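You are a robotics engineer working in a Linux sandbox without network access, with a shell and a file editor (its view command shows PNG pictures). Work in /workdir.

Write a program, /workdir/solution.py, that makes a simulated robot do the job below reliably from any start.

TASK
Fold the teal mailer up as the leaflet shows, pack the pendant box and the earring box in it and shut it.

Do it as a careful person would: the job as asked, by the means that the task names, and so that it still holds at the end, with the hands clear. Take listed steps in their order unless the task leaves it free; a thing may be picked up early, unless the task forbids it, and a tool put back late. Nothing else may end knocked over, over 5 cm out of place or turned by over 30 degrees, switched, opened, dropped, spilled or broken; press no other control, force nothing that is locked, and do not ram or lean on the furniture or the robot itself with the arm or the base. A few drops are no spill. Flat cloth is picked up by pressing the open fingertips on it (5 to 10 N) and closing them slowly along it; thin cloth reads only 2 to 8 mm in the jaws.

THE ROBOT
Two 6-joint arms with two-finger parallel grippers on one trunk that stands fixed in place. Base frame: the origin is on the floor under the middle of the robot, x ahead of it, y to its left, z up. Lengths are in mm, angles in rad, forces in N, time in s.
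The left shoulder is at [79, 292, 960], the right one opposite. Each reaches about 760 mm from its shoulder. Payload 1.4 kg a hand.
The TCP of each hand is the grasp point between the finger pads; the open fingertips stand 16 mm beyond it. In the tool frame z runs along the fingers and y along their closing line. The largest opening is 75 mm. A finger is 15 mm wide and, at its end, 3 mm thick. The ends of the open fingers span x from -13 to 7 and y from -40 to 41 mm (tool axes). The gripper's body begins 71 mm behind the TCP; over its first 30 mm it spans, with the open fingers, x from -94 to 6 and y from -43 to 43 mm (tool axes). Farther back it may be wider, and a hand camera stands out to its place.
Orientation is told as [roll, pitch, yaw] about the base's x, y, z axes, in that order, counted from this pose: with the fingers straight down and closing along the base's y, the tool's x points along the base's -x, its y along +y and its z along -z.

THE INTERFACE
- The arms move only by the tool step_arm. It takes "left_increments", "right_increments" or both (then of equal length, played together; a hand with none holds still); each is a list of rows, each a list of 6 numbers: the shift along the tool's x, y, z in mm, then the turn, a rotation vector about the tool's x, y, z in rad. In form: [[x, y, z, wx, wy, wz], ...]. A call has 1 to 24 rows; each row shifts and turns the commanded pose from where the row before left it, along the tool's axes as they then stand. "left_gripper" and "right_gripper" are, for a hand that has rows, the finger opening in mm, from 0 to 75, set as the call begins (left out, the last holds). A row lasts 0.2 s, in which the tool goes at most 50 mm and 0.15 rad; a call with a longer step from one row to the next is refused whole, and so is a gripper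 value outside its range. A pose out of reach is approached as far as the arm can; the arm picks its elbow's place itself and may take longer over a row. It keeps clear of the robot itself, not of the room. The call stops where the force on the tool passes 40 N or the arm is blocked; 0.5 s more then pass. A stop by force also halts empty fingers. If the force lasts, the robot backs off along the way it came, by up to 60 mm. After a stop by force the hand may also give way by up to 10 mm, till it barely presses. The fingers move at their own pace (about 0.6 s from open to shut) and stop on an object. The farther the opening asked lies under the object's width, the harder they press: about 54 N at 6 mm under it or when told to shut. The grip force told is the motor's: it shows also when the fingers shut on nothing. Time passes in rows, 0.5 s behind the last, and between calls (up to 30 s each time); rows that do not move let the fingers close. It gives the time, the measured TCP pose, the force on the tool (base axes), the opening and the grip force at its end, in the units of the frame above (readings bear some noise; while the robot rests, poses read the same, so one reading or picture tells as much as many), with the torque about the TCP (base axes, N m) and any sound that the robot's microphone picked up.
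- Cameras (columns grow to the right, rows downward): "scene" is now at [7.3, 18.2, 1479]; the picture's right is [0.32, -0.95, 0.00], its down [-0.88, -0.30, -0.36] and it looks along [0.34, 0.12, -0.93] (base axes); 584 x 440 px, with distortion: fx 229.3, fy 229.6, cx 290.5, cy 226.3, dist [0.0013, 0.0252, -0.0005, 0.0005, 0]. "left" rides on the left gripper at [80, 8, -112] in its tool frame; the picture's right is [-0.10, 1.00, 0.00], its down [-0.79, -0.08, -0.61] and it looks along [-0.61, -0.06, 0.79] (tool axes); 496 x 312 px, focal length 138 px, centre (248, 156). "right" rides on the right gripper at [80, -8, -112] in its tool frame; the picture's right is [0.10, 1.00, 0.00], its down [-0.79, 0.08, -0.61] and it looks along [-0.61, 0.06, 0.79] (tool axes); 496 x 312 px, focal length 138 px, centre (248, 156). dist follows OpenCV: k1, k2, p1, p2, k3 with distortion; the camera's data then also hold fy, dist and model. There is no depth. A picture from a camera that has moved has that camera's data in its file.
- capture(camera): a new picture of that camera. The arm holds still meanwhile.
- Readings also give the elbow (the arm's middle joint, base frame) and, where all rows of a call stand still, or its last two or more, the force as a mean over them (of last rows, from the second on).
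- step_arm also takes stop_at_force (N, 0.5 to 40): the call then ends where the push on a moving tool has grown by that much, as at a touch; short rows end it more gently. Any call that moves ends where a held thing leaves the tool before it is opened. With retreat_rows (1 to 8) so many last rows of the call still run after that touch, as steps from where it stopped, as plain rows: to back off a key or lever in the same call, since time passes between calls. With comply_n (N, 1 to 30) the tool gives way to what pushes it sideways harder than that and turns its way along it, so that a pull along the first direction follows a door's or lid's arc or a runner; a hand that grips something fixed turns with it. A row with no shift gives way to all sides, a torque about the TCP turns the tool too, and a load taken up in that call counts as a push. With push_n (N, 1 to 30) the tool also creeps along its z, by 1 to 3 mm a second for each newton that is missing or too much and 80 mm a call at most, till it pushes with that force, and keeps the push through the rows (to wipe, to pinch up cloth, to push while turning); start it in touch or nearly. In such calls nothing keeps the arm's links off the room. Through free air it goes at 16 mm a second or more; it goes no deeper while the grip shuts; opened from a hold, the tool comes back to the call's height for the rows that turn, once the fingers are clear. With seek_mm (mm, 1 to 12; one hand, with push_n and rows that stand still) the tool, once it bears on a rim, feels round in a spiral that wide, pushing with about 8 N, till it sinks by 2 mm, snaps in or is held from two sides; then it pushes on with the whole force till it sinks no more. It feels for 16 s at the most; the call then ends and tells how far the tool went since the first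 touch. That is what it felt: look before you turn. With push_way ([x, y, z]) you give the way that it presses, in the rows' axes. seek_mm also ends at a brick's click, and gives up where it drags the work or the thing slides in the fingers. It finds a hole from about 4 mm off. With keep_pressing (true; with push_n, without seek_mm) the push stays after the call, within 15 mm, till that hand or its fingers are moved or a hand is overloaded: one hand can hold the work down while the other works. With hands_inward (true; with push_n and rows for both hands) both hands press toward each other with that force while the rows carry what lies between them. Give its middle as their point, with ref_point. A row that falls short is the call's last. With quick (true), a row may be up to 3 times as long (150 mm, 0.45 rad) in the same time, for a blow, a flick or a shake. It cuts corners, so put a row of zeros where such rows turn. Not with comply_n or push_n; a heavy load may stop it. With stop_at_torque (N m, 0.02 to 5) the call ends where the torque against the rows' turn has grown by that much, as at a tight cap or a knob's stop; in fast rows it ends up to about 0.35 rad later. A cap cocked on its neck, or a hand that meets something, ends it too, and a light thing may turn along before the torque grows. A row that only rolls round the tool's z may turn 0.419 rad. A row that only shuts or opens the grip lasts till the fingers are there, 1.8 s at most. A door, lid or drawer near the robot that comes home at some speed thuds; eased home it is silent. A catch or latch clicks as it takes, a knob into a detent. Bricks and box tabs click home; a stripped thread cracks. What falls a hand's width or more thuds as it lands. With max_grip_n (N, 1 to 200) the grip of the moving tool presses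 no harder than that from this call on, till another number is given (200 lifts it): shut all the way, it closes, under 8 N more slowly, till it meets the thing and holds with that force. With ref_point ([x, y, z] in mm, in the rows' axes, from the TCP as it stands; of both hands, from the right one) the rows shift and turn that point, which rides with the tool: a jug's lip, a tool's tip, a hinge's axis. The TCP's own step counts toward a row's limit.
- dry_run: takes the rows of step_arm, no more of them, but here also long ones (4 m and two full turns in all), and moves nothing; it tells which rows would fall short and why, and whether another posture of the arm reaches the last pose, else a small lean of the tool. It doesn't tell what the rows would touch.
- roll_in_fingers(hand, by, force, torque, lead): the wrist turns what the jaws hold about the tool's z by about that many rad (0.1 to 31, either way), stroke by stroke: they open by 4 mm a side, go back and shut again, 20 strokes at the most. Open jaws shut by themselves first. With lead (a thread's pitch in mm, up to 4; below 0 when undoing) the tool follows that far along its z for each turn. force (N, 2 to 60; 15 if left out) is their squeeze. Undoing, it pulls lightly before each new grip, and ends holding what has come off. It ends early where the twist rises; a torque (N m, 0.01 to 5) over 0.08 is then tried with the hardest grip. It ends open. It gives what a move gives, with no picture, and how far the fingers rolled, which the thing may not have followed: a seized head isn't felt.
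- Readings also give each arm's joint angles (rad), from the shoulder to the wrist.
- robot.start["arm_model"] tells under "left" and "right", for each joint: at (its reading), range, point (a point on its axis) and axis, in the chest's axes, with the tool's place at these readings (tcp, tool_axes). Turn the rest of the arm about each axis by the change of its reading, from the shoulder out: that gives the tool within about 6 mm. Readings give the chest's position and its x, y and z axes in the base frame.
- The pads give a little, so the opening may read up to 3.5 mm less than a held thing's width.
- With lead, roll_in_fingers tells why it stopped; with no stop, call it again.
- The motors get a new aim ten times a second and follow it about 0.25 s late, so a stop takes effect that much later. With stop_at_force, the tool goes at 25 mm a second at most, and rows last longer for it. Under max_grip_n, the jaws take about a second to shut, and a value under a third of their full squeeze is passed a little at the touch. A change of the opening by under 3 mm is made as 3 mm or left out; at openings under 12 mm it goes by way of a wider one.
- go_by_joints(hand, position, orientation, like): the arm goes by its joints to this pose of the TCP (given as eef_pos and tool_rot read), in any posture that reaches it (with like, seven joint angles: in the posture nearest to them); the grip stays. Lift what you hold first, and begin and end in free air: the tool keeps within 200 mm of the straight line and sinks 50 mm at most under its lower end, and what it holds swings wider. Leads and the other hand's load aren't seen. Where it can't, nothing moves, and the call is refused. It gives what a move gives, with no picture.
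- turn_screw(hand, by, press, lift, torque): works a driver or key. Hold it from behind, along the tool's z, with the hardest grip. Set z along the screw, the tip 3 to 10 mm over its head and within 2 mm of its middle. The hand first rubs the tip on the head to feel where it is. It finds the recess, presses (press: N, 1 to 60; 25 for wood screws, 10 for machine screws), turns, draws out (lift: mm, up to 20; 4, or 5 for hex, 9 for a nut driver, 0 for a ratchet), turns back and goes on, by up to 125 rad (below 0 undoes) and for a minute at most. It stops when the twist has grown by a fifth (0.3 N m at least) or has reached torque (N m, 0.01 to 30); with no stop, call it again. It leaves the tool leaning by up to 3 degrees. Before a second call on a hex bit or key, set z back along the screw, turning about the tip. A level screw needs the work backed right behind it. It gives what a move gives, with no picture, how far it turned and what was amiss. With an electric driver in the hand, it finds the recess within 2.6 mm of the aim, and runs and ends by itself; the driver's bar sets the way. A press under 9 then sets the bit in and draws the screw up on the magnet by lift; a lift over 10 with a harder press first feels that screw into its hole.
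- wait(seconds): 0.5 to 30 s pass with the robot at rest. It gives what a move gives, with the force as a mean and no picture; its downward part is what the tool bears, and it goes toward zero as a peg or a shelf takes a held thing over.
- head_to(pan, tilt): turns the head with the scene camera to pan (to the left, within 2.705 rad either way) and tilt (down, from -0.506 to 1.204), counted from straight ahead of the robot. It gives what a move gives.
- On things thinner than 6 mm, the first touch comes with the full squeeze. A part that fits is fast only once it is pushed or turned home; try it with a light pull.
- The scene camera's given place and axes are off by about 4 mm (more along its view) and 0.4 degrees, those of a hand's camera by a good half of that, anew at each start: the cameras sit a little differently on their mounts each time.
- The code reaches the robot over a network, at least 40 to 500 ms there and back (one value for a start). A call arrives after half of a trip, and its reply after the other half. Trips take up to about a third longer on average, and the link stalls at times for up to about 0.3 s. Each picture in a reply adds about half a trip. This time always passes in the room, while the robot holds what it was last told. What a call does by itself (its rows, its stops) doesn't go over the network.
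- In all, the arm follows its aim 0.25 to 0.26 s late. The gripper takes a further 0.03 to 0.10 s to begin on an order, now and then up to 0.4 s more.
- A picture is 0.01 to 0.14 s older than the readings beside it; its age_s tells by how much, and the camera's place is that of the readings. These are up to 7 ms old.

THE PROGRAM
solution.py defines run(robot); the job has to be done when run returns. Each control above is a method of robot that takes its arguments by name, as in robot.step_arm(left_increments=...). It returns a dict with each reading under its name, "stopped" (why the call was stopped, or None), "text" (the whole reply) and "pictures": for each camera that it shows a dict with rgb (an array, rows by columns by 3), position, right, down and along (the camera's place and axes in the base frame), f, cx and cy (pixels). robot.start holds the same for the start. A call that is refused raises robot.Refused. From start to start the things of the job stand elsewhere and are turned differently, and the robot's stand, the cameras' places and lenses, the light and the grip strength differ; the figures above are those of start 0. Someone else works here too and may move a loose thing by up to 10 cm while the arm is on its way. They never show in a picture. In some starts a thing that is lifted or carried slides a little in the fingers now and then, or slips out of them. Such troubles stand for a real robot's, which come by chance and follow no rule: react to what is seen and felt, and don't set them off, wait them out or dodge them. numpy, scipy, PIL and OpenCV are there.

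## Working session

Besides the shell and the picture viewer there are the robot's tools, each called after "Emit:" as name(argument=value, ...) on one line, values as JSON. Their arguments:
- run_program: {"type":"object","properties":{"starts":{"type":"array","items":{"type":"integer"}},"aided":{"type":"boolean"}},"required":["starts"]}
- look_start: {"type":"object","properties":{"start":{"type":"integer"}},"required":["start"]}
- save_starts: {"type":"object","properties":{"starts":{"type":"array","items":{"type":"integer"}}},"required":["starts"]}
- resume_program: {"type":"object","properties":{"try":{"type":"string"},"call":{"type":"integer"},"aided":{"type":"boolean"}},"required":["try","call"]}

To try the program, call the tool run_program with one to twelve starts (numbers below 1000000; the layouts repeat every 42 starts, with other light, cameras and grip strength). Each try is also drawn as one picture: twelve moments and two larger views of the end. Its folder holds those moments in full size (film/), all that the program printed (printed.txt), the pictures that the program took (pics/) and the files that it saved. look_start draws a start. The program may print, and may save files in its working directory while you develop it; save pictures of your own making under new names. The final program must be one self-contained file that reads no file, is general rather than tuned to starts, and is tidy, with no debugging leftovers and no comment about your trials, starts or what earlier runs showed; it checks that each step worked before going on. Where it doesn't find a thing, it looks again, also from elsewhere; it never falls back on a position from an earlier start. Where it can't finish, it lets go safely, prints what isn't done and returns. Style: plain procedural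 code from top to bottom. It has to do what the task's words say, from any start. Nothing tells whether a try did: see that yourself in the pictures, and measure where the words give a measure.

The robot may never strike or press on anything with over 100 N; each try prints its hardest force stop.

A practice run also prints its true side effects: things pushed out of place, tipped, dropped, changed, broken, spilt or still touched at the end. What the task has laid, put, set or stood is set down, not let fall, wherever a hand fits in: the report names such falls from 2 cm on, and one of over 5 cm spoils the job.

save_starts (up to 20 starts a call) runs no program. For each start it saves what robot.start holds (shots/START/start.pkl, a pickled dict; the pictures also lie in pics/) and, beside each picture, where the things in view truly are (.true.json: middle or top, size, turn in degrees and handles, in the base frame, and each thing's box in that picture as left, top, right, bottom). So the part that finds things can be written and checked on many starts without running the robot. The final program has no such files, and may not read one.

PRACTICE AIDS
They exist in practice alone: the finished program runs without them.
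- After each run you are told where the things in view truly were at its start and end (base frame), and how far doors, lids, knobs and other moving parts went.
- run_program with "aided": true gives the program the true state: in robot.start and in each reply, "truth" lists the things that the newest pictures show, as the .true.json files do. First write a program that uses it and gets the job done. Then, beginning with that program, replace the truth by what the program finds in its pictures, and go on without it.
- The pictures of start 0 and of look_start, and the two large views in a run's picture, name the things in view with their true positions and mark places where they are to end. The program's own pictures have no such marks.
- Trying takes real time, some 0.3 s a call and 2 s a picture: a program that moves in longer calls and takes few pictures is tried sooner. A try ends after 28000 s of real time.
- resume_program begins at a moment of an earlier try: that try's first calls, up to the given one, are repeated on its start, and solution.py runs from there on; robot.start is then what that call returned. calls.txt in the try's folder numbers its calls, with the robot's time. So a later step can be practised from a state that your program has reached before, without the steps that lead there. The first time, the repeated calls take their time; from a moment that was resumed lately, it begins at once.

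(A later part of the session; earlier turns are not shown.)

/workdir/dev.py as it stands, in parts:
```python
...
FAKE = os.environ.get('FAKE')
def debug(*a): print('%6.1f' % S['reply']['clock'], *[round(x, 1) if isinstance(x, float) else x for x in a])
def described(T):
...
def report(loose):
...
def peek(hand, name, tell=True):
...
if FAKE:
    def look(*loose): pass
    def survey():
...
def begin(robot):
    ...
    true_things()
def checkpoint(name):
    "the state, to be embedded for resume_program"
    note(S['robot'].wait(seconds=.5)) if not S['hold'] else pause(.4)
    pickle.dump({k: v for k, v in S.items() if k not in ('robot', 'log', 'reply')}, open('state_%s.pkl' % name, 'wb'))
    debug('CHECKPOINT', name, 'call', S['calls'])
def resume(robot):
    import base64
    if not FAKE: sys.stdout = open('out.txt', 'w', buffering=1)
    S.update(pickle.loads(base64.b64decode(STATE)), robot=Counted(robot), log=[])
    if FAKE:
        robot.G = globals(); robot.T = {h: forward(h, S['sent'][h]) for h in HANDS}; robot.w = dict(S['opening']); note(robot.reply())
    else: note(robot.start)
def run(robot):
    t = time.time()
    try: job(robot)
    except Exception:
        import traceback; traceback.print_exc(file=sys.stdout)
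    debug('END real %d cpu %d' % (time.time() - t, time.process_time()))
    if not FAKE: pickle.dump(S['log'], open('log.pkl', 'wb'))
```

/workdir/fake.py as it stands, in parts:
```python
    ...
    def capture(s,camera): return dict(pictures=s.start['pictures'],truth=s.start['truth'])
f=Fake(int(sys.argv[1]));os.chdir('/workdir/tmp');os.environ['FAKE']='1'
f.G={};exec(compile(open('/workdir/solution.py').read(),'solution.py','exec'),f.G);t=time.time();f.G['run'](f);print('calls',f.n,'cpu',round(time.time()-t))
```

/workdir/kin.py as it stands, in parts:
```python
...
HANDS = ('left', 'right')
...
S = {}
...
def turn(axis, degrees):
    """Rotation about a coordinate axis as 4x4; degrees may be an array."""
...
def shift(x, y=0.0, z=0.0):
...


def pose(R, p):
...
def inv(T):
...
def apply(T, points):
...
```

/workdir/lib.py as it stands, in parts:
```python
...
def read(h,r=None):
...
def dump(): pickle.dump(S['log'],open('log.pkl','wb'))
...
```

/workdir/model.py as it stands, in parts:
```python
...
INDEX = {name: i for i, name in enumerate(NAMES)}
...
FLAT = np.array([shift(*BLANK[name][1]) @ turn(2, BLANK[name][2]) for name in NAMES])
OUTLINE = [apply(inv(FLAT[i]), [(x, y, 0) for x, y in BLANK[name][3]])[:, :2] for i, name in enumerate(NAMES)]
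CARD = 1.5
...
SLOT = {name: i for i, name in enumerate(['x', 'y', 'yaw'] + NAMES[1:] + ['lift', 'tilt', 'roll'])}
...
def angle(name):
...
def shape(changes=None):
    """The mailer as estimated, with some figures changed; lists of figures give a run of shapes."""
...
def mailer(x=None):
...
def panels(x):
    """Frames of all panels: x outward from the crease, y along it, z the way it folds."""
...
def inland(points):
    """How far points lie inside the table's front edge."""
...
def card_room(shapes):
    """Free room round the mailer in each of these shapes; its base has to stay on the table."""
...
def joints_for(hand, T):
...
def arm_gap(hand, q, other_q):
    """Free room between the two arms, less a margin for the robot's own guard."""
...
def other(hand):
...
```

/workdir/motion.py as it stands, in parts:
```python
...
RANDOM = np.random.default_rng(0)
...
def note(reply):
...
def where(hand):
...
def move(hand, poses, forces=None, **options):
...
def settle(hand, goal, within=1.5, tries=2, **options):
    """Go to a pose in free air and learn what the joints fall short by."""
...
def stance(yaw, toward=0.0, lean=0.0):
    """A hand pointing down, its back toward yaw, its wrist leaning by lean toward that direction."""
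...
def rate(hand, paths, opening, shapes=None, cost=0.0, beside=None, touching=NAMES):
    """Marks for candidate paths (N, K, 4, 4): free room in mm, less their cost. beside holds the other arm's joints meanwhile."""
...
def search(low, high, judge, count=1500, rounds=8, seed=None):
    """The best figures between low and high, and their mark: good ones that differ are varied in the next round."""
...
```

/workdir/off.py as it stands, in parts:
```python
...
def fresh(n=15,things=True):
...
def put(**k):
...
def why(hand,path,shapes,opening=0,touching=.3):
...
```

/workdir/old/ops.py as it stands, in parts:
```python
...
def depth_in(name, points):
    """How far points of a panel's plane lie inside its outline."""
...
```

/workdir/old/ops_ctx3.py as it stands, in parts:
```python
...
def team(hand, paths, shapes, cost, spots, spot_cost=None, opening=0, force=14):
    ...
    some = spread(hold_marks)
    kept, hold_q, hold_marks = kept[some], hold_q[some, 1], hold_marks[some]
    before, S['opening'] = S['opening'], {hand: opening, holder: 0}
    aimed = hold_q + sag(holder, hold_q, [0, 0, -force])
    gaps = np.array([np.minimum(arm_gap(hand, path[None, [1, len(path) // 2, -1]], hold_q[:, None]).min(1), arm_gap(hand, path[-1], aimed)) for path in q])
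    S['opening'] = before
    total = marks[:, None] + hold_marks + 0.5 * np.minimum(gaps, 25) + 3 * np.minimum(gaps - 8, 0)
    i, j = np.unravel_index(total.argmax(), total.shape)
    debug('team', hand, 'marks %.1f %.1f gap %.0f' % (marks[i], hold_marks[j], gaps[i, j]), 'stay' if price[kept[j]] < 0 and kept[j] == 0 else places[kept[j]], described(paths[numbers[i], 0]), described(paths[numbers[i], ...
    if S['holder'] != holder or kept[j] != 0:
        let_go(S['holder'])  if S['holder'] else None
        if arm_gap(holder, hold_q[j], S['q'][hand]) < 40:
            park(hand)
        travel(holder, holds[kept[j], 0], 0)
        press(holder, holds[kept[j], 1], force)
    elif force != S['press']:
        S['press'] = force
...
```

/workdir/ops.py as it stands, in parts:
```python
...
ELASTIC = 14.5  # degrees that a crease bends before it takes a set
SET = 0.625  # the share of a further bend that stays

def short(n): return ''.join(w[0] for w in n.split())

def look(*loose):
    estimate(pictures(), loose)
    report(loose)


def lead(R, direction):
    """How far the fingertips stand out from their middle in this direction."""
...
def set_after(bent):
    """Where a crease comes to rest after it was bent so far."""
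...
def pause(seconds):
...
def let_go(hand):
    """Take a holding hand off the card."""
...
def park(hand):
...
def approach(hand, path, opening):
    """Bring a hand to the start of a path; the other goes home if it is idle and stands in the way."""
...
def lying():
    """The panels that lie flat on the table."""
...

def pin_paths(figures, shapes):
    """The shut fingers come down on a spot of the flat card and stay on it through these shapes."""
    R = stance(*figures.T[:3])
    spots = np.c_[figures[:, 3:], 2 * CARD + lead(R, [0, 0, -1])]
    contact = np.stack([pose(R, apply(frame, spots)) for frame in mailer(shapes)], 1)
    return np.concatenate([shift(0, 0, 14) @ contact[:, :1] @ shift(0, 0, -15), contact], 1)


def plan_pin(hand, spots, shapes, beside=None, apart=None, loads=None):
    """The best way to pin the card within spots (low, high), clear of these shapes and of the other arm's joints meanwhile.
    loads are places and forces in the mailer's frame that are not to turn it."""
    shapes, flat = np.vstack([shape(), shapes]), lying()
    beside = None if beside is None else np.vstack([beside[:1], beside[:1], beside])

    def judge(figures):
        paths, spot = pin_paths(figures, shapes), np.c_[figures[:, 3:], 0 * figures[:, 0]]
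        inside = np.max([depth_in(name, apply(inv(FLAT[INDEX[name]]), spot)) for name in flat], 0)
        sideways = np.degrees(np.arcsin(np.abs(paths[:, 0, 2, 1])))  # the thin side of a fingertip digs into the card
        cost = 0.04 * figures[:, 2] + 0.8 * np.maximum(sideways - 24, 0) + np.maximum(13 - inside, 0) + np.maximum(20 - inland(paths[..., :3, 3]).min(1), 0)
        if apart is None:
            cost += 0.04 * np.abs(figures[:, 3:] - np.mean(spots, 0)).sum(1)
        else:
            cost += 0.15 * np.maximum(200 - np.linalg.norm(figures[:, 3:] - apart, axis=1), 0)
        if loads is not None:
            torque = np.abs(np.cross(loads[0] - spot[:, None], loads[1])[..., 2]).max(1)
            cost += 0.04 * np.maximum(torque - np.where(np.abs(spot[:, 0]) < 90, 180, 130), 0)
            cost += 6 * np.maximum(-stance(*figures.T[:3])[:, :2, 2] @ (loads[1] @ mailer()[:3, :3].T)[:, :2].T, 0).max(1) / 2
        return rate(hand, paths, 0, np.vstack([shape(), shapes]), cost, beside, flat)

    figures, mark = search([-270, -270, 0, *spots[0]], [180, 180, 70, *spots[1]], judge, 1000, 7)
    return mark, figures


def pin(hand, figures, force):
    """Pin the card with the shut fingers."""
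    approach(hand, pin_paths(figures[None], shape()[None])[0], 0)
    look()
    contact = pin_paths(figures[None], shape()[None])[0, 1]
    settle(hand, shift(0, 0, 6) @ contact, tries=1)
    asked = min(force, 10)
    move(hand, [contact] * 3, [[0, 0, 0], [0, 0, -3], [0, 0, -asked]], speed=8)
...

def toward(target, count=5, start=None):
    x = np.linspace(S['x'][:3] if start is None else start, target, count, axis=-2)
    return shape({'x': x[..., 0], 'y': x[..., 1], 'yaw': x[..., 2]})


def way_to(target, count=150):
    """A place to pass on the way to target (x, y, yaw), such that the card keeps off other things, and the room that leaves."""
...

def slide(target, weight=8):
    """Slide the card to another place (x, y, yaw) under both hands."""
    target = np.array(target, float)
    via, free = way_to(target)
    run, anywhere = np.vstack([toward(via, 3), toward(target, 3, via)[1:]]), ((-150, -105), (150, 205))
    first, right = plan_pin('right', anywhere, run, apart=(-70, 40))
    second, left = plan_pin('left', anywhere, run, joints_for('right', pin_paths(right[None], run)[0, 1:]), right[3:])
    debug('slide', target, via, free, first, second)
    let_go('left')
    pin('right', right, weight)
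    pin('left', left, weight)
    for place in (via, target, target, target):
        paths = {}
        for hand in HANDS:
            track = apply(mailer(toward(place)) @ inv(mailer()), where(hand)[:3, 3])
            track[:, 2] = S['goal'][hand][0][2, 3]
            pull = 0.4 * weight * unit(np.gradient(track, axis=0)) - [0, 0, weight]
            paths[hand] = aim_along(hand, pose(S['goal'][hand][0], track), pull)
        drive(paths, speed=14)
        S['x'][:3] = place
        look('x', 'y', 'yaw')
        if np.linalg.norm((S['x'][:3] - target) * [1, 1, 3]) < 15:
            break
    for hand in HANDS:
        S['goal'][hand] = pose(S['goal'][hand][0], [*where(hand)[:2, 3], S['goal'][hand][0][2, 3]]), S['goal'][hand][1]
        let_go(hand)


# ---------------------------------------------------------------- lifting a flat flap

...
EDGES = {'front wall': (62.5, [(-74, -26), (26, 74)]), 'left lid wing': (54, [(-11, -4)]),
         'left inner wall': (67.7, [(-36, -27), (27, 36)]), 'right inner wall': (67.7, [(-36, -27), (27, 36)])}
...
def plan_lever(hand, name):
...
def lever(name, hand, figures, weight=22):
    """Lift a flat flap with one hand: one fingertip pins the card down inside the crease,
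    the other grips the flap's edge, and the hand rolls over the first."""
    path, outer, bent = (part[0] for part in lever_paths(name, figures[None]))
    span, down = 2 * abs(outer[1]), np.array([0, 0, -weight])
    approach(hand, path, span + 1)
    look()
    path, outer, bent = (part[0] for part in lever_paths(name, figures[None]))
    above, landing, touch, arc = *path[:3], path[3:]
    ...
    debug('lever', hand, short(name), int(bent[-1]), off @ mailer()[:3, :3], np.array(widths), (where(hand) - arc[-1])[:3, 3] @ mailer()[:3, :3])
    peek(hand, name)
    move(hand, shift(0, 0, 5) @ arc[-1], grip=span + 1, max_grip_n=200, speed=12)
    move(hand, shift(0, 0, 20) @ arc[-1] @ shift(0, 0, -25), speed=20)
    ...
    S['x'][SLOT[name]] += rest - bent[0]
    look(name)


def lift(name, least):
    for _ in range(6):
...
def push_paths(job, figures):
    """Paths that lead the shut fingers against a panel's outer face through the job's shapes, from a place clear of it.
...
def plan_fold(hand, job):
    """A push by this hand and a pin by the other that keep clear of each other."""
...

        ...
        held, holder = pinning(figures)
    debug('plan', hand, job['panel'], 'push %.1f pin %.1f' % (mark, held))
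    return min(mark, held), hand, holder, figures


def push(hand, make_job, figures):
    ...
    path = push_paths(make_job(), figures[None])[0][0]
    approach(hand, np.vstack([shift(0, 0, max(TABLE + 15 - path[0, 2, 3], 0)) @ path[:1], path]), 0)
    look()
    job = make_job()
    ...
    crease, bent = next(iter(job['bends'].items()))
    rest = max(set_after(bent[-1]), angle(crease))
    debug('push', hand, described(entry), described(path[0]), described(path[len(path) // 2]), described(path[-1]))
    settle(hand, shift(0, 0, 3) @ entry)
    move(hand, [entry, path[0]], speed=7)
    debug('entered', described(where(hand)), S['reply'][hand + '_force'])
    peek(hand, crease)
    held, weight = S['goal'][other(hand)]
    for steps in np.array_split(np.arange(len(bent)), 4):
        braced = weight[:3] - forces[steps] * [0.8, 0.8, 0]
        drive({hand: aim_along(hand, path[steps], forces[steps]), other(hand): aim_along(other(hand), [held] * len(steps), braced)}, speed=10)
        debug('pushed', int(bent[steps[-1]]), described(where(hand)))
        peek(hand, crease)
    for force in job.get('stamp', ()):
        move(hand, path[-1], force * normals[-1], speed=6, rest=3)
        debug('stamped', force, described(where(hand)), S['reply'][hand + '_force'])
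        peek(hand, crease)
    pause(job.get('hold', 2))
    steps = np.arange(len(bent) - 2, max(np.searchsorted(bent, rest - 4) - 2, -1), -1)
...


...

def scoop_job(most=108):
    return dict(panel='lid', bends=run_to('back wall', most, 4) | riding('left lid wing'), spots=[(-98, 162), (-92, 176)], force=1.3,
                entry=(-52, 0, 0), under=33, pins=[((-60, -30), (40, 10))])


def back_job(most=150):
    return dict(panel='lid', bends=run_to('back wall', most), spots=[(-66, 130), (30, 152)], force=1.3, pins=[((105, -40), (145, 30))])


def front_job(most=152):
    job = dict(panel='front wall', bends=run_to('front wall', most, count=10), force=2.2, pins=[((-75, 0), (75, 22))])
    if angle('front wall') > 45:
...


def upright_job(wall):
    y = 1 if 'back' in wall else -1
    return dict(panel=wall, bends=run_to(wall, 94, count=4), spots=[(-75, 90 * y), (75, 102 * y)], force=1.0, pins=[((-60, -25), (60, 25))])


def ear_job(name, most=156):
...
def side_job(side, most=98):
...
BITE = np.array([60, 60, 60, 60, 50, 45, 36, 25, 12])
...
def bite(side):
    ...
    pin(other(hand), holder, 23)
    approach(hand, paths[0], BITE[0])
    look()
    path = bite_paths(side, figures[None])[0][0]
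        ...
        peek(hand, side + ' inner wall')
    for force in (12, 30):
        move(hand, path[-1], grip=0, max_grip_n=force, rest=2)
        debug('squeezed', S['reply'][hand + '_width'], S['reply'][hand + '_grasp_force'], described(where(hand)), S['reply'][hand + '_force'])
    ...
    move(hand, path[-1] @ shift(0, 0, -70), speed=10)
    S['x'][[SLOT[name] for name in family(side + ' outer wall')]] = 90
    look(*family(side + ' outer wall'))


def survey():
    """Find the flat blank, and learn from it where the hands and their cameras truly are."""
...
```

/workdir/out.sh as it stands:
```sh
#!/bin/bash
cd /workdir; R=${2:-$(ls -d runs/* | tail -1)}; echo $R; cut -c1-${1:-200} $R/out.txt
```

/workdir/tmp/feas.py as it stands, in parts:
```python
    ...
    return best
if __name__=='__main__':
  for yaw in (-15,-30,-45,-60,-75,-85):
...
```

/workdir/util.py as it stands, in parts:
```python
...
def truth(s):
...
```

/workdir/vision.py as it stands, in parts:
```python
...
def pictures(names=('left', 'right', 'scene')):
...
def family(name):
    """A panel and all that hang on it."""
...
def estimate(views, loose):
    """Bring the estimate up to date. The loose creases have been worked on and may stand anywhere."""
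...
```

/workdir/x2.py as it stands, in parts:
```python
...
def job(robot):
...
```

```bash
cd /workdir; sed -i 's/force=1.0, pins=\[((-60, -25), (60, 25))\])/force=1.0, pins=[((-60, -25), (60, 25)), ((105, -40), (145, 30))])/' ops.py; ./mk.sh kin.py model.py motion.py vision.py ops.py dev.py state.py x2.py
```

```text
(no output)
```

Emit:
resume_program(try="061_start57", call=219, aided=true)

```text
start 57: the program ran to its end; ended at 583 s after 178 calls; force stops 0; side effects: parcel is still touched; picture: runs/067_start57/film.png
truly, at the start (base frame, mm): teal mailer middle [446.0, 45.0, 741.0], turned -75.0 degrees; pendant box middle [646.0, -106.0, 762.0], turned -159.0 degrees; teal mailer inside top [450.0, 46.0, 743.0], turned -75.0 degrees; earring box middle [674.0, -192.0, 761.0], turned -159.0 degrees; teal mailer left front ear middle [339.0, 133.0, 741.0], turned to -0.0 degrees (shut 90.0, open 0.0); teal mailer front wall middle [366.0, 24.0, 741.0], turned to 0.0 degrees (shut 90.0, open 0.0); teal mailer left outer wall middle [415.0, 166.0, 741.0], turned to -0.0 degrees (shut 90.0, open 0.0); teal mailer left wall top middle [406.0, 200.0, 741.0], turned to -0.0 degrees (shut 90.0, open 0.0); teal mailer left inner wall middle [398.0, 233.0, 741.0], turned to -0.0 degrees (shut 90.0, open 0.0); teal mailer left back ear middle [497.0, 175.0, 741.0], turned to 0.0 degrees (shut 90.0, open 0.0); teal mailer right front ear middle [396.0, -84.0, 741.0], turned to -0.0 degrees (shut 90.0, open 0.0); teal mailer back wall middle [527.0, 66.0, 741.0], turned to -0.0 degrees (shut 90.0, open 0.0); teal mailer right outer wall middle [478.0, -76.0, 741.0], turned to -0.0 degrees (shut 90.0, open 0.0); teal mailer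 left lid wing middle [579.0, 188.0, 741.0], turned to 0.0 degrees (shut 90.0, open 0.0); teal mailer right wall top middle [487.0, -110.0, 741.0], turned to -0.0 degrees (shut 90.0, open 0.0); teal mailer right back ear middle [554.0, -43.0, 741.0], turned to 0.0 degrees (shut 90.0, open 0.0)
truly, at the end (base frame, mm): teal mailer middle [466.0, 105.0, 741.0], turned -53.0 degrees; pendant box middle [650.0, -105.0, 762.0], turned -160.0 degrees; teal mailer inside top [469.0, 107.0, 743.0], turned -53.0 degrees; earring box middle [676.0, -191.0, 761.0], turned -161.0 degrees; teal mailer left front ear middle [382.0, 156.0, 776.0], turned to 85.4 degrees (shut 90.0, open 0.0); teal mailer left outer wall middle [391.0, 205.0, 741.0], turned to -0.0 degrees (shut 90.0, open 0.0); teal mailer right outer wall middle [541.0, 5.0, 742.0], turned to 0.5 degrees (shut 90.0, open 0.0); teal mailer left wall top middle [370.0, 233.0, 742.0], turned to 1.0 degrees (shut 90.0, open 0.0); teal mailer right front ear middle [482.0, -23.0, 769.0], turned to -15.5 degrees (shut 90.0, open 0.0); teal mailer right back ear middle [584.0, 54.0, 769.0], turned to -15.1 degrees (shut 90.0, open 0.0); teal mailer left back ear middle [441.0, 199.0, 776.0], turned to 88.8 degrees (shut 90.0, open 0.0); teal mailer left inner wall middle [351.0, 259.0, 751.0], turned to 15.8 degrees (shut 90.0, open 0.0); teal mailer front wall middle [419.0, 70.0, 772.0], turned to 77.3 degrees (shut 90.0, open 0.0); teal mailer right wall top middle [562.0, -23.0, 742.0], turned to 0.7 degrees (shut 90.0, open 0.0); teal mailer back wall middle [513.0, 140.0, 772.0], turned to 76.7 degrees (shut 90.0, open 0.0); teal mailer right inner wall middle [582.0, -50.0, 750.0], turned to 13.6 degrees (shut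 90.0, open 0.0)
truly, parts that move: teal mailer left front ear turns from 90 (shut) to 0 (open) degrees: -0 at the start, -36.2 to 150.8 on the way, 85.4 at the end; teal mailer front wall turns from 90 (shut) to 0 (open) degrees: 0 at the start, 0 to 151 on the way, 77.3 at the end; teal mailer left outer wall turns from 90 (shut) to 0 (open) degrees: -0 at the start, -0.1 to 1.6 on the way, -0 at the end; teal mailer left wall top turns from 90 (shut) to 0 (open) degrees: -0 at the start, -0 to 1.1 on the way, 1 at the end; teal mailer left inner wall turns from 90 (shut) to 0 (open) degrees: -0 at the start, -0 to 15.9 on the way, 15.8 at the end; teal mailer left back ear turns from 90 (shut) to 0 (open) degrees: 0 at the start, -35.1 to 158 on the way, 88.8 at the end; teal mailer right front ear turns from 90 (shut) to 0 (open) degrees: -0 at the start, -36.2 to 4.6 on the way, -15.5 at the end; teal mailer back wall turns from 90 (shut) to 0 (open) degrees: -0 at the start, -0 to 150.4 on the way, 76.7 at the end
```

```bash
cd /workdir; ./out.sh 150 | grep -v "entered\|pushed\| push "
```

```text
runs/067_start57
 327.9   look 206/232 at 437,95,741,-71 t0  WRONG rbe -3(-7)
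 332.6 pin right (129 -21 -0|y32 l29>-14) 19.6 [0.1, 1.5, 19.1]
 337.9   look 202/236 bw 82  
         peek bw 83
         peek bw 98
         peek bw 121
         peek bw 139
         peek bw 143 lbe -13 rbe -13
 348.4 stamped 4 (-57 15 30|y67 l56>172) [4.2, -0.1, 9.7]
         peek bw 145 lbe -18 rbe -18
 350.1 stamped 8 (-58 14 28|y67 l55>172) [6.0, 0.1, 11.5]
         peek bw 147 lbe -23 rbe -23
 352.1 stamped 14 (-59 11 25|y67 l54>172) [6.7, -3.2, 14.1]
         peek bw 149 lbe -28 rbe -28
 358.7   look 155/190 bw 89 lbe -15 rbe -15  WRONG lbe 9(-15) rbe -5(-15)
 361.0 CHECKPOINT f call 257
 391.6 pin left (-71 11 -0|y-5 l26>-153) 27.4 [4.9, -1.1, 19.5]
 403.0   look 186/216 bw 87  
         peek fw 36 at 438,95,742,-69 t0
         peek fw 64 at 444,95,741,-66 t0
         peek fw 74
         peek fw 66 bw 85 rfe 5 at 456,100,741,-57 t0
 420.1   look 224/274 fw 36 rfe 1 at 458,101,741,-56 t0  
 464.3 pin left (-146 8 0|y116 l22>-164) 20.4 [-0.4, -1.0, 20.2]
 469.6   look 236/337  off [-5.7  6.  -0. ] 
         peek fw 52 low 2 at 458,101,744,-56 t2
         peek fw 76 at 466,105,744,-53 t2
         peek fw 112 low -0 at 466,105,742,-53 t0
         peek fw 141 lfe -7 rfe -6
 481.5 stamped 4 (-3 -9 29|y163 l34>-32) [-4.6, -4.0, 14.3]
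         peek fw 144 lfe -16 rfe -16
 483.3 stamped 8 (-2 -8 27|y163 l34>-33) [-3.9, -1.5, 16.2]
         peek fw 147 lfe -23 rfe -23
 485.1 stamped 14 (-0 -8 25|y163 l33>-33) [-5.5, -2.7, 19.0]
         peek fw 149 lfe -29 rfe -29
 491.7   look 259/337 fw 88 lfe -16 rfe -16  WRONG lfe -2(-16) rfe 1(-16)
 493.9 CHECKPOINT g call 333
 509.1 pin right (38 3 2|y92 l30>-82) 10 [2.1, 2.2, 12.5]
 518.3   look 182/217   WRONG liw 20(16)
         peek lbe 1
         peek lbe 43
         peek lbe 77
         peek lbe 117
         peek bw 78 lbe 156
 536.9   look 277/336 bw 77 lbe 89  WRONG lfe -9(-16)
 547.0   look 378/428   WRONG rbe -19(-15)
 552.0 pin right (66 -1 0|y73 l28>-55) 13.0 [4.0, 2.6, 13.4]
 560.5   look 255/306   WRONG rbe -20(-15)
         peek lfe -4
         peek lfe 36
         peek lfe 78
         peek fw 86 lfe 118
         peek fw 78 lfe 150
 582.1   look 251/338 lfe 85 off [-4.8  3.3  0.1] WRONG rbe -20(-15)
Traceback (most recent call last):
  File "solution.py", line 1421, in run
    try: job(robot)
         ~~~^^^^^^^
  File "solution.py", line 1438, in job
    for n in ('right back ear', 'right front ear'): fold(['right'], lambda: ear_job(n))
                                                    ~~~~^^^^^^^^^^^^^^^^^^^^^^^^^^^^^^^
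  File "solution.py", line 1205, in fold
    raise Trouble('the hands cannot fold the ' + make_job()['panel'])
<run_path>.Trouble: the hands cannot fold the right back ear
 582.1 END real 429 cpu 106
```

```bash
cd /workdir
python3 - <<'E'
s=open('ops.py').read()
a=s.index("def pin_paths"); b=s.index("def toward")
s=s[:a]+'''def pin_paths(figures, shapes):
    """The half open fingers come down on a spot of the flat card and stay on it through these shapes."""
    R = stance(figures[:, 0], figures[:, 0], figures[:, 1])
    contact = inv(turn(2, S['x'][2])) @ pose(R, np.zeros(3))
    contact[:, :3, 3] = np.c_[figures[:, 2:], 2 * CARD + lead(R, [0, 0, -1])]
    contact = mailer(shapes) @ contact[:, None]
    return np.concatenate([shift(0, 0, 14) @ contact[:, :1] @ shift(0, 0, -15), contact], 1)


def plan_pin(hand, spots, shapes, beside=None, loads=None):
    """The best way to pin the card within spots (low, high), clear of these shapes and of the other arm's joints meanwhile.
    loads are places and forces in the mailer's frame that are not to turn it."""
    shapes, flat = np.vstack([shape(), shapes]), lying()
    beside = None if beside is None else np.vstack([beside[:1], beside[:1], beside])

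    def judge(figures):
        paths, spot = pin_paths(figures, shapes), np.c_[figures[:, 2:], 0 * figures[:, 0]]
        tips = apply(inv(mailer()) @ paths[:, 1], [[0, -PIN / 2, 0], [0, PIN / 2, 0]])
        inside = np.max([depth_in(name, apply(inv(FLAT[INDEX[name]]), tips)) for name in flat], 0).min(1)
        cost = 0.05 * np.abs(figures[:, 1]) + np.maximum(11 - inside, 0) + np.maximum(20 + PIN / 2 - inland(paths[..., :3, 3]).min(1), 0)
        cost += 0.02 * np.abs(figures[:, 2:] - np.mean(spots, 0)).sum(1)
        if loads is not None:
            cost += 0.04 * np.maximum(np.abs(np.cross(loads[0] - spot[:, None], loads[1])[..., 2]).max(1) - 220, 0)
        return rate(hand, paths, PIN, np.vstack([shape(), shapes]), cost, beside, flat)

    figures, mark = search([-270, -50, *spots[0]], [180, 50, *spots[1]], judge, 800, 6)
    return mark, figures


def pin(hand, figures, force):
    """Pin the card with two fingertips."""
    approach(hand, pin_paths(figures[None], shape()[None])[0], PIN)
    look()
    contact = pin_paths(figures[None], shape()[None])[0, 1]
    settle(hand, shift(0, 0, 6) @ contact, tries=1)
    asked = min(force, 10)
    move(hand, [contact] * 3, [[0, 0, 0], [0, 0, -3], [0, 0, -asked]], speed=8)
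    for _ in range(3):
        felt = S['reply'][hand + '_force']
        if felt[2] > force - 3 or np.linalg.norm(felt) > force + 3:
            break
        asked = min(asked + 0.85 * (force - felt[2]), 1.3 * force)
        move(hand, contact, [0, 0, -asked], speed=8)
    S['hold'][hand] = 'pin'
    S['x'][19:22] = 0
    debug('pin', hand, described(where(hand)), asked, S['reply'][hand + '_force'], S['reply'][hand + '_width'])


'''+s[b:]
a=s.index("def slide(");b=s.index("# ---------------------------------------------------------------- lifting")
s=s[:a]+'''def slide(target, weight=14):
    """Slide the card to another place (x, y, yaw) under one hand."""
    target = np.array(target, float)
    via, free = way_to(target)
    run = np.vstack([toward(via, 3), toward(target, 3, via)[1:]])
    mark, figures, hand = max((plan_pin(hand, ((-150, -105), (150, 205)), run) + (hand,) for hand in HANDS), key=lambda plan: plan[0])
    debug('slide', target, via, free, hand, mark)
    park(other(hand))
    pin(hand, figures, weight)
    for place in (via, target, target, target):
        track = mailer(toward(place)) @ inv(mailer()) @ S['goal'][hand][0]
        pull = 0.25 * weight * np.clip(np.gradient(track[:, :3, 3], axis=0) / 5, -1, 1) - [0, 0, weight]
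        move(hand, [*track, track[-1]], [*pull, [0, 0, -weight]], speed=14)
        S['x'][:3] = place
        look('x', 'y', 'yaw')
        S['goal'][hand] = pose(S['goal'][hand][0], [*where(hand)[:2, 3], S['goal'][hand][0][2, 3]]), S['goal'][hand][1]
        if np.linalg.norm((S['x'][:3] - target) * [1, 1, 3]) < 15:
            break
    let_go(hand)


'''+s[b:]
s=s.replace("SET = 0.625","PIN = 44  # the opening of fingers that pin the card\nSET = 0.625")
s=s.replace("force=1.3,\n                entry=(-52, 0, 0), under=33,","force=1.3,\n                inward=(26, 0), soon=3, entry=(-52, 0, 0), under=33,")
open('ops.py','w').write(s)
s=open('dev.py').read()
a=s.index("def checkpoint");b=s.index("def resume")
s=s[:a]+'''def checkpoint(name=''):
    "the state, to be embedded for resume_program"
    state = {k: v for k, v in S.items() if k not in ('robot', 'log')}
    state['reply'] = {k: v for k, v in S['reply'].items() if k not in ('pictures', 'truth')}
    if not FAKE: pickle.dump(state, open('state_%d.pkl' % S['calls'], 'wb'))
    debug('==', S['calls'], name)
def marked(f):
    def g(*a, **k):
        checkpoint(f.__name__ + ' ' + ' '.join(x for x in a if isinstance(x, str)))
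        return f(*a, **k)
    return g
fold, lift, slide, bite = map(marked, (fold, lift, slide, bite))
'''+s[b:]
s=s.replace("    else: note(robot.start)\n","    elif 'left_eef_pos' in robot.start: note(robot.start)\n")
s=s.replace("    debug('END real","    checkpoint()\n    debug('END real")
open('dev.py','w').write(s)
E
cat > tmp/p1.py <<'E'
import sys; sys.path.insert(0,'/workdir')
from off import *
import time
fresh(15,things=False)
put(liw=15,riw=15,llw=18)
for P in ((400,50,-60),(405,50,-75),(430,60,-85)):
    put(x=P[0],y=P[1],yaw=P[2],fw=13,bw=0,lfe=0,lbe=0,rfe=0,rbe=0,low=0,row=0)
    out=[]
    def t(n,h,job): out.append('%s %s %.0f'%(n,h[0],plan_fold(h,job)[0]))
    t('scoop','left',scoop_job()); put(bw=52); t('back','left',back_job()); put(bw=88); t('front','right',front_job());t('front','left',front_job()); put(fw=88)
    for n in ('left back ear','left front ear','right back ear','right front ear'):
        t(short(n),n.split()[0],ear_job(n)); put(**{short(n):88})
    t('side','left',side_job('left')); put(low=55); t('upb','left',upright_job('back wall'));t('upf','right',upright_job('front wall'));t('upf','left',upright_job('front wall'))
    print(P,' | '.join(out),flush=True)
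E
time python3 tmp/p1.py
```

```text
(400, 50, -60) scoop l 10 | back l 7 | front r -30 | front l -35 | lbe l 1 | lfe l 2 | rbe r -25 | rfe r 6 | side l -2 | upb l 14 | upf r -34 | upf l 11
(405, 50, -75) scoop l 11 | back l 7 | front r -25 | front l -29 | lbe l 10 | lfe l 7 | rbe r 6 | rfe r 4 | side l 7 | upb l 13 | upf r -23 | upf l 13
(430, 60, -85) scoop l 10 | back l 3 | front r -24 | front l -36 | lbe l 9 | lfe l 10 | rbe r -3 | rfe r 5 | side l 8 | upb l 9 | upf r -35 | upf l 12
real	3m43.548s
user	3m36.926s
sys	0m6.666s
```

```bash
cd /workdir; python3 - <<'E'
s=open('ops.py').read()
s=s.replace("under=33, pins=[((-60, -30), (40, 10))])","under=33, pins=[((-20, -30), (74, 30))])")
s=s.replace("spots=[(-66, 130), (30, 152)], force=1.3, pins=[((105, -40), (145, 30))])","spots=[(-66, 120), (30, 132)], force=1.6, stamp=(8, 18), pins=[((105, -30), (150, 30))])")
s=s.replace("def back_job(most=150)","def back_job(most=156)").replace("def front_job(most=152)","def front_job(most=158)")
s=s.replace("force=2.2, pins=[((-75, 0), (75, 22))])","force=2.2, stamp=(8, 18), pins=[((-75, 10), (75, 100))])")
s=s.replace("rest = max(set_after(bent[-1]), angle(crease))","rest = max(set_after(min(bent[-1], 156)), angle(crease))")
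open('ops.py','w').write(s)
E
cat > tmp/p1.py <<'E'
import sys; sys.path.insert(0,'/workdir')
from off import *
fresh(15,things=False)
for P in eval(sys.argv[1]):
    put(x=P[0],y=P[1],yaw=P[2],fw=0,bw=0,lfe=0,lbe=0,rfe=0,rbe=0,low=0,row=0,liw=0,riw=0,llw=0)
    out=[]
    for n in EDGES: out.append(short(n)+' '+'/'.join('%.0f'%plan_lever(h,n)[0] for h in HANDS))
    put(liw=15,riw=15,llw=18,fw=13)
    def t(n,h,job): out.append('%s %s %.0f'%(n,h[0],plan_fold(h,job)[0]))
    t('front','right',front_job());t('front','left',front_job()); put(fw=88)
    t('scoop','left',scoop_job()); put(bw=52); t('back','left',back_job())
    print(P,' | '.join(out),flush=True)
E
export OMP_NUM_THREADS=1 OPENBLAS_NUM_THREADS=1; (python3 tmp/p1.py "(395,50,-72),(395,0,-72),(420,50,-72)" > tmp/o1.txt &  python3 tmp/p1.py "(395,100,-72),(395,50,-60),(400,50,-84)" > tmp/o2.txt; wait); cat tmp/o1.txt tmp/o2.txt
```

```text
(395, 50, -72) fw 13/10 | llw 7/-767 | liw 13/-768 | riw -770/13 | front r 4 | front l -0 | scoop l -23 | back l 3
(395, 0, -72) fw 13/10 | llw 3/-767 | liw 13/-119 | riw -769/13 | front r 3 | front l -1 | scoop l -17 | back l 3
(420, 50, -72) fw 12/9 | llw -26/-767 | liw 13/-767 | riw -769/13 | front r 9 | front l 7 | scoop l -20 | back l 3
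(395, 100, -72) fw 13/7 | llw 9/-767 | liw 13/-767 | riw -772/13 | front r 4 | front l -8 | scoop l -24 | back l 2
(395, 50, -60) fw 13/8 | llw 10/-767 | liw 13/-184 | riw -772/13 | front r 7 | front l 1 | scoop l -21 | back l 3
(400, 50, -84) fw 12/10 | llw -329/-767 | liw 13/-767 | riw -769/13 | front r -10 | front l -10 | scoop l -23 | back l 3
```

```bash
cd /workdir; cat > tmp/p2.py <<'E'
import sys; sys.path.insert(0,'/workdir')
from off import *
fresh(15,things=False)
def show(h,job,label=''):
    m,_,holder,f=plan_fold(h,job); sh=shape(job['bends']); path,flank=push_paths(job,f[None]); path=path[0]
    pp=pin_paths(holder[None],shape()[None])[0,1]
    print(label,'%.0f'%m,'push',described(path[1]),described(path[-1]),'flank %.0f'%flank.max(),why(h,path[1:],sh),'\n   pin',described(pp),why(other(h),np.array([pp]*len(sh)),sh,PIN),'gap %.0f'%arm_gap(h,joints_for(h,path),joints_for(other(h),pp)).min(),flush=True)
if __name__=='__main__':
  put(x=395,y=30,yaw=-70,liw=15,riw=15,llw=18,fw=88)
  for most,inw in eval(sys.argv[1]): show('left',scoop_job(most)|dict(inward=(inw,0)),(most,inw))
E
export OMP_NUM_THREADS=1 OPENBLAS_NUM_THREADS=1; (python3 tmp/p2.py "(108,26),(108,0)" > tmp/o1.txt &  python3 tmp/p2.py "(92,26),(92,12)" > tmp/o2.txt; wait); cat tmp/o1.txt tmp/o2.txt
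```

```text
(108, 26) -19 push (-98 173 5|y72 l61>170) (-72 21 120|y50 l58>171) flank 4 table 8 card 3(l step 4 ball 25 h13) plate 78 joint4 19(step 2)  
   pin (38 11 7|y86 l48>-94) table 2 card -2(fw step 0 ball 71 h98) plate 52 joint2 52(step 0)  gap 27
(108, 0) -22 push (-98 174 5|y83 l62>179) (-98 21 121|y66 l68>-177) flank 0 table 8 card 11(llw step 0 ball 45 h38) plate 44 joint4 27(step 3)  
   pin (-8 11 7|y89 l48>-91) table 4 card -1(l step 7 ball 80 h98) plate 46 joint2 58(step 0)  gap 12
(92, 26) 8 push (-96 171 5|y91 l62>-175) (-70 56 122|y105 l83>-175) flank 3 table 7 card 4(llw step 7 ball 26 h13) plate 79 joint4 6(step 4)  
   pin (57 -1 6|y89 l30>-91) table 8 card 5(b step 0 ball 13 h2) plate 69 joint2 66(step 0)  gap 59
(92, 12) 10 push (-97 172 5|y76 l62>174) (-85 55 122|y47 l59>-169) flank 1 table 8 card 7(llw step 4 ball 13 h2) plate 85 joint4 23(step 2)  
   pin (51 16 7|y89 l38>-91) table 8 card 5(b step 0 ball 13 h2) plate 78 joint2 61(step 0)  gap 46
```

```bash
cd /workdir; cat > tmp/p3.py <<'E'
import sys; sys.path.insert(0,'/workdir')
from off import *
fresh(15,things=False); put(x=0,y=0,yaw=0,liw=15,riw=15,llw=25)
def com():
    F=panels(shape()); M=0;C=0
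    for i,o in enumerate(OUTLINE):
        m=cv2.moments(o.astype(np.float32)); a=abs(m['m00']); c=apply(F[i],[m['m10']/m['m00'],m['m01']/m['m00'],0]); M+=a; C=C+a*c
    return C/M
for fw in (0,13,88):
    print(fw,[(bw,round(put(fw=fw,bw=bw) or com()[1],1)) for bw in (0,20,30,40,45,50,55,60)])
E
python3 tmp/p3.py; cat > tmp/p4.py <<'E'
import sys; sys.path.insert(0,'/workdir/tmp')
from p2 import *
put(x=395,y=30,yaw=-70,liw=15,riw=15,llw=18,fw=88)
for most,inw,x,y in eval(sys.argv[1]): put(x=x,y=y); show('left',scoop_job(most)|dict(inward=(inw,0)),(most,inw,x,y))
E
export OMP_NUM_THREADS=1 OPENBLAS_NUM_THREADS=1; (python3 tmp/p4.py "(100,20,395,30),(100,20,420,30)" > tmp/o1.txt &  python3 tmp/p4.py "(100,20,395,-10),(100,20,395,80)" > tmp/o2.txt; wait); cat tmp/o1.txt tmp/o2.txt
```

```text
0 [(0, np.float64(53.4)), (20, np.float64(50.7)), (30, np.float64(47.5)), (40, np.float64(43.1)), (45, np.float64(40.6)), (50, np.float64(37.8)), (55, np.float64(34.8)), (60, np.float64(31.6))]
13 [(0, np.float64(53.5)), (20, np.float64(50.8)), (30, np.float64(47.6)), (40, np.float64(43.3)), (45, np.float64(40.7)), (50, np.float64(37.9)), (55, np.float64(34.9)), (60, np.float64(31.7))]
88 [(0, np.float64(57.8)), (20, np.float64(55.1)), (30, np.float64(51.9)), (40, np.float64(47.6)), (45, np.float64(45.0)), (50, np.float64(42.2)), (55, np.float64(39.2)), (60, np.float64(36.0))]
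(100, 20, 395, 30) 2 push (-97 171 5|y73 l62>166) (-77 35 119|y-19 l77>157) flank 1 table 7 card 4(llw step 2 ball 23 h7) plate 171 joint4 6(step 4)  
   pin (17 9 7|y92 l41>-88) table 8 card 5(fw step 0 ball 62 h74) plate 64 joint2 59(step 0)  gap 29
(100, 20, 420, 30) 2 push (-98 167 6|y94 l62>-167) (-78 39 116|y95 l74>177) flank 1 table 8 card 4(llw step 3 ball 19 h7) plate 99 joint4 16(step 5)  
   pin (15 9 7|y92 l41>-88) table 8 card 5(fw step 0 ball 62 h74) plate 86 joint2 65(step 0)  gap 29
(100, 20, 395, -10) -5 push (-98 175 5|y65 l62>163) (-78 36 124|y33 l33>166) flank 0 table 8 card 4(llw step 3 ball 19 h7) plate 118 joint2 17(step 0)  
   pin (21 8 7|y93 l40>-87) table 8 card 4(fw step 0 ball 62 h74) plate 64 joint2 51(step 0)  gap 14
(100, 20, 395, 80) 3 push (-98 175 5|y89 l61>-178) (-78 37 124|y99 l70>170) flank 0 table 8 card 4(llw step 3 ball 19 h7) plate 95 joint4 8(step 4)  
   pin (25 11 7|y91 l42>-89) table 8 card 5(fw step 0 ball 71 h98) plate 67 joint2 65(step 0)  gap 38
```

```bash
cd /workdir; cat util.py | head -30; python3 - <<'E'
import util,numpy as np
for n in range(42):
    T=util.truth(n); g=lambda k:('%d,%d,%d'%(*T[k]['centre'][:2],T[k]['yaw'])) if k in T else '-'
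    print(n,'M',g('teal mailer'),'P',g('pendant box'),'E',g('earring box'),'L',g('mailer leaflet'))
E
```

```text
import json,pickle,cv2,numpy as np
def truth(s):
    T={}
    for c in ['scene','left','right']:
        for t in json.load(open(f'/workdir/shots/{s}/pics/000_{c}.true.json'))['things']: T[t['name']]=t
    return T
def start(s): return pickle.load(open(f'/workdir/shots/{s}/start.pkl','rb'))
def mpose(T):
    m=T['teal mailer']; c=np.array(m['centre'])
    if 'teal mailer tuck flap' in T:
        v=np.array(T['teal mailer tuck flap']['centre'])-c; a=np.arctan2(v[1],v[0])-np.pi/2
    else: a=np.radians(m['yaw'])
    return c,a
def Rz(a): return np.array([[np.cos(a),-np.sin(a),0],[np.sin(a),np.cos(a),0],[0,0,1]])
def proj(p,P):
    d=np.asarray(P,float)-p['position']
    x=d@np.asarray(p['right']);y=d@np.asarray(p['down']);z=d@np.asarray(p['along'])
    x=x/z;y=y/z
    if 'dist' in p:
        k1,k2,p1,p2,k3=p['dist'][:5]; r=x*x+y*y; g=1+k1*r+k2*r*r+k3*r**3
        x,y=x*g+2*p1*x*y+p2*(r+2*x*x),y*g+p1*(r+2*y*y)+2*p2*x*y
    return np.stack([p['cx']+p['f']*x,p['cy']+p.get('fy',p['f'])*y],-1)
def rect(p,c,a,x0,x1,y0,y1,sc,z=742.5):
    X,Y=np.meshgrid(np.arange(x0,x1,1/sc),np.arange(y1,y0,-1/sc))
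    P=np.stack([X,Y,X*0],-1)@Rz(a).T+[c[0],c[1],z]
    uv=proj(p,P).astype(np.float32)
    return cv2.remap(p['rgb'],uv[...,0],uv[...,1],cv2.INTER_CUBIC)
0 M 285,130,-8 P 630,-201,67 E 549,-161,67 L -
1 M 372,20,-30 P 717,-149,91 E 627,-146,91 L -
2 M 351,150,-73 P 373,-235,-94 E 462,-246,-94 L -
3 M 360,166,-58 P 304,-175,-125 E 375,-231,-125 L -
4 M 350,74,-48 P 696,-38,166 E 670,-124,166 L -
5 M 401,195,-84 P 521,-166,151 E 473,-242,151 L -
6 M 353,25,-29 P 591,-166,-50 E 663,-112,-50 L -
7 M 350,20,-60 P 623,-125,-64 E 706,-91,-64 L -
8 M 271,140,-34 P 631,-19,83 E 543,-5,83 L 518,498,-45
9 M 311,123,-55 P 586,-140,-39 E 646,-73,-39 L -
10 M 327,35,-63 P 607,-185,-72 E 694,-161,-72 L -
11 M 251,101,-23 P 604,-80,-152 E 641,-162,-152 L -
12 M 372,84,-42 P 634,-142,-128 E 702,-201,-128 L -
13 M 375,57,-65 P 712,-126,7 E 706,-36,7 L -
14 M 362,-5,-28 P 555,-218,-52 E 629,-167,-52 L -
15 M 446,45,-75 P 646,-106,-159 E 674,-192,-159 L 601,436,-47
16 M 331,112,-9 P 599,-118,-10 E 620,-30,-10 L -
17 M 416,91,-36 P 623,-149,-48 E 693,-93,-48 L 631,390,-40
18 M 326,109,-78 P 600,-114,-16 E 629,-29,-16 L -
19 M 351,82,-61 P 647,-109,-115 E 727,-151,-115 L -
20 M 436,-36,-19 P 691,-254,-58 E 769,-211,-58 L -
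21 M 439,67,-11 P 622,-218,-73 E 710,-196,-73 L -
22 M 389,6,-57 P 726,-259,72 E 642,-227,72 L -
23 M 398,44,-64 P 700,-108,169 E 679,-195,169 L -
24 M 329,103,-39 P 666,-120,34 E 619,-43,34 L -
25 M 305,92,-75 P 485,-141,-91 E 575,-148,-91 L -
26 M 334,66,-80 P 669,-146,127 E 595,-196,127 L -
27 M 492,124,-7 P 725,-145,7 E 719,-55,7 L -
28 M 366,82,-67 P 650,-120,-123 E 722,-174,-123 L -
29 M 448,69,-51 P 745,-151,116 E 662,-186,116 L -
30 M 279,146,-19 P 486,-63,-89 E 576,-66,-89 L -
31 M 373,104,-30 P 625,-212,12 E 611,-123,12 L -
32 M 280,71,-44 P 604,-146,58 E 530,-95,58 L -
33 M 357,122,-47 P 653,-26,148 E 602,-99,148 L -
34 M 409,157,-18 P 639,-91,-50 E 711,-37,-50 L -
35 M 353,47,-57 P 623,-154,-21 E 660,-72,-21 L -
36 M 341,59,-49 P 717,-253,34 E 671,-175,34 L -
37 M 380,134,-12 P 635,-24,120 E 555,-64,120 L -
38 M 400,17,-20 P 659,-139,124 E 582,-185,124 L -
39 M 416,74,-62 P 714,-33,119 E 634,-73,119 L -
40 M 300,110,-34 P 538,-154,-49 E 609,-99,-49 L -
41 M 442,131,-74 P 541,-240,77 E 455,-215,77 L -
```

```bash
cd /workdir; python3 - <<'E'
s=open('ops.py').read()
s=s.replace("""def look(*loose):
    estimate(pictures(), loose)
    report(loose)
""","""def look(*loose, by=HANDS):
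    estimate(pictures((*by, 'scene')), loose)
    report(loose)
""")
s=s.replace("""[0], PIN)
    look()""","""[0], PIN)
    look(by=[hand])""")
s=s.replace("""path]), 0)
    look()""","""path]), 0)
    look(by=[hand])""")
s=s.replace("""    approach(hand, path, span + 1)
    look()""","""    approach(hand, path, span + 1)
    look(by=[hand])""")
s=s.replace("""    peek(hand, name)
    move(hand, shift(0, 0, 5)""","""    move(hand, shift(0, 0, 5)""")
s=s.replace("""    look(name)


def lift""","""    look(name, by=[hand])


def lift""")
s=s.replace("""    debug('entered', described(where(hand)), S['reply'][hand + '_force'])
    peek(hand, crease)
""","""    entered = described(where(hand))
""")
s=s.replace("""    for steps in np.array_split(np.arange(len(bent)), 4):""","""    for steps in np.array_split(np.arange(len(bent)), 2):""")
s=s.replace("""        debug('pushed', int(bent[steps[-1]]), described(where(hand)))
        peek(hand, crease)
    for force""","""        entered += described(where(hand))
    for force""")
s=s.replace("""        debug('stamped', force, described(where(hand)), S['reply'][hand + '_force'])
        peek(hand, crease)
    pause(job.get('hold', 2))""","""    debug('   got', entered, S['reply'][hand + '_force'])
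    peek(hand, crease)
    pause(1)""")
s=s.replace("debug('push', hand, described(entry), described(path[0]), described(path[len(path) // 2]), described(path[-1]))","debug('push', hand, described(path[0]), described(path[(len(path) - 1) // 2]), described(path[-1]))")
s=s.replace("def scoop_job(most=108)","def scoop_job(most=96)").replace("inward=(26, 0), soon=3","inward=(20, 0), soon=3.5")
s=s.replace("""    approach(hand, paths[0], BITE[0])
    look()""","""    approach(hand, paths[0], BITE[0])
    look(by=[hand])""")
s=s.replace("""    for force in (12, 30):
        move(hand, path[-1], grip=0, max_grip_n=force, rest=2)""","""    for force in (8, 16, 30):
        move(hand, path[-1], grip=0, max_grip_n=force, rest=2)""")
s=s.replace("""    S['x'][[SLOT[name] for name in family(side + ' outer wall')]] = 90
""","""    S['x'][[SLOT[name] for name in family(side + ' outer wall')]] = 90
    S['fresh'] = {}
""")
s=s.replace("'plan', hand, job['panel'], 'push %.1f pin %.1f' % (mark, held))","'plan', hand, job['panel'], 'push %.0f pin %.0f' % (mark, held))")
open('ops.py','w').write(s)
E
cat > x1.py <<'E'
from dev import *
def place(target):
    tried = target + RANDOM.normal(0, 1, (400, 3)) * [25, 40, 6]
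    tried[0] = target
    free = card_room(shape({'x': tried[:, 0], 'y': tried[:, 1], 'yaw': tried[:, 2]}))
    return tried[np.argmax(np.minimum(free, 20) - 0.2 * np.linalg.norm((tried - target) * [2, 1, 5], axis=1))]
def keep(target):
    target = place(np.array(target))
    for _ in range(2):
        if np.linalg.norm((S['x'][:3] - target) * [1, .5, 3]) > 22: slide(target)
def until(name, least, hands, make_job, tries=3):
    for _ in range(tries):
        if angle(name) >= least: return
        keep((400, 45, -71))
        fold(hands, make_job)
def job(robot):
    begin(robot); S['cheat'] = True
    survey()
    for n in ('right inner wall', 'left inner wall', 'left lid wing', 'front wall'):
        keep((395, 45, -69)); lift(n, 13)
    until('front wall', 82, ['right'], front_job)
    until('back wall', 35, ['left'], scoop_job, 2)
    until('back wall', 82, ['left'], back_job, 2)
    for n in ('left back ear', 'left front ear', 'right back ear', 'right front ear'): until(n, 78, n.split()[:1], lambda: ear_job(n), 2)
    until('left outer wall', 40, ['left'], lambda: side_job('left'), 2)
    for n in ('back wall', 'front wall'): fold(['left'], lambda: upright_job(n))
    bite('left')
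E
./mk.sh kin.py model.py motion.py vision.py ops.py dev.py x1.py; time python3 fake.py 15 | cut -c1-150 | grep  "plan\|slide\|Trouble\|Error\|line\|bite\|END"
```

```text
   0.0 == 0 slide 
   0.0 slide [395.  45. -69.] [420.5  45.  -72. ] 3.0 left 13.5
  File "solution.py", line 1416, in run
  File "solution.py", line 1440, in job
  File "solution.py", line 1430, in keep
    if np.linalg.norm((S['x'][:3] - target) * [1, .5, 3]) > 22: slide(target)
  File "solution.py", line 1404, in g
  File "solution.py", line 976, in slide
  File "solution.py", line 935, in pin
TypeError: look() got an unexpected keyword argument 'by'
   6.4 END real 2 cpu 3
real	0m2.978s
user	0m3.307s
sys	0m0.162s
```

```bash
cd /workdir; sed -i 's/def look(\*loose): pass/def look(*loose, by=None): pass/' dev.py; ./mk.sh kin.py model.py motion.py vision.py ops.py dev.py x1.py; time python3 fake.py 15 | cut -c1-150 | grep  "plan\|slide\|Trouble\|Error\|line\|bite\|END"
```

```text
   0.0 == 0 slide 
   0.0 slide [395.  45. -69.] [420.5  45.  -72. ] 3.0 left 13.5
  93.5 plan right front wall push 9 pin 13
 122.3 plan left lid push 10 pin 5
 157.2 plan left lid push 9 pin 2
 190.8 plan left left back ear push 6 pin 10
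 219.6 plan left left front ear push 2 pin 10
 245.2 plan right right back ear push 6 pin -8
 281.2 plan right right front ear push 9 pin 6
 311.0 plan left left outer wall push 5 pin 12
 348.4 plan left back wall push 13 pin 14
 375.6 plan left front wall push 14 pin 14
 401.5 == 225 bite left
 401.5 bite left mark -15.8 pin -14.1 [ 0.8 36.5 21.3 20.  37.9]
 448.6 END real 121 cpu 123
real	2m2.176s
user	2m1.474s
sys	0m2.576s
```

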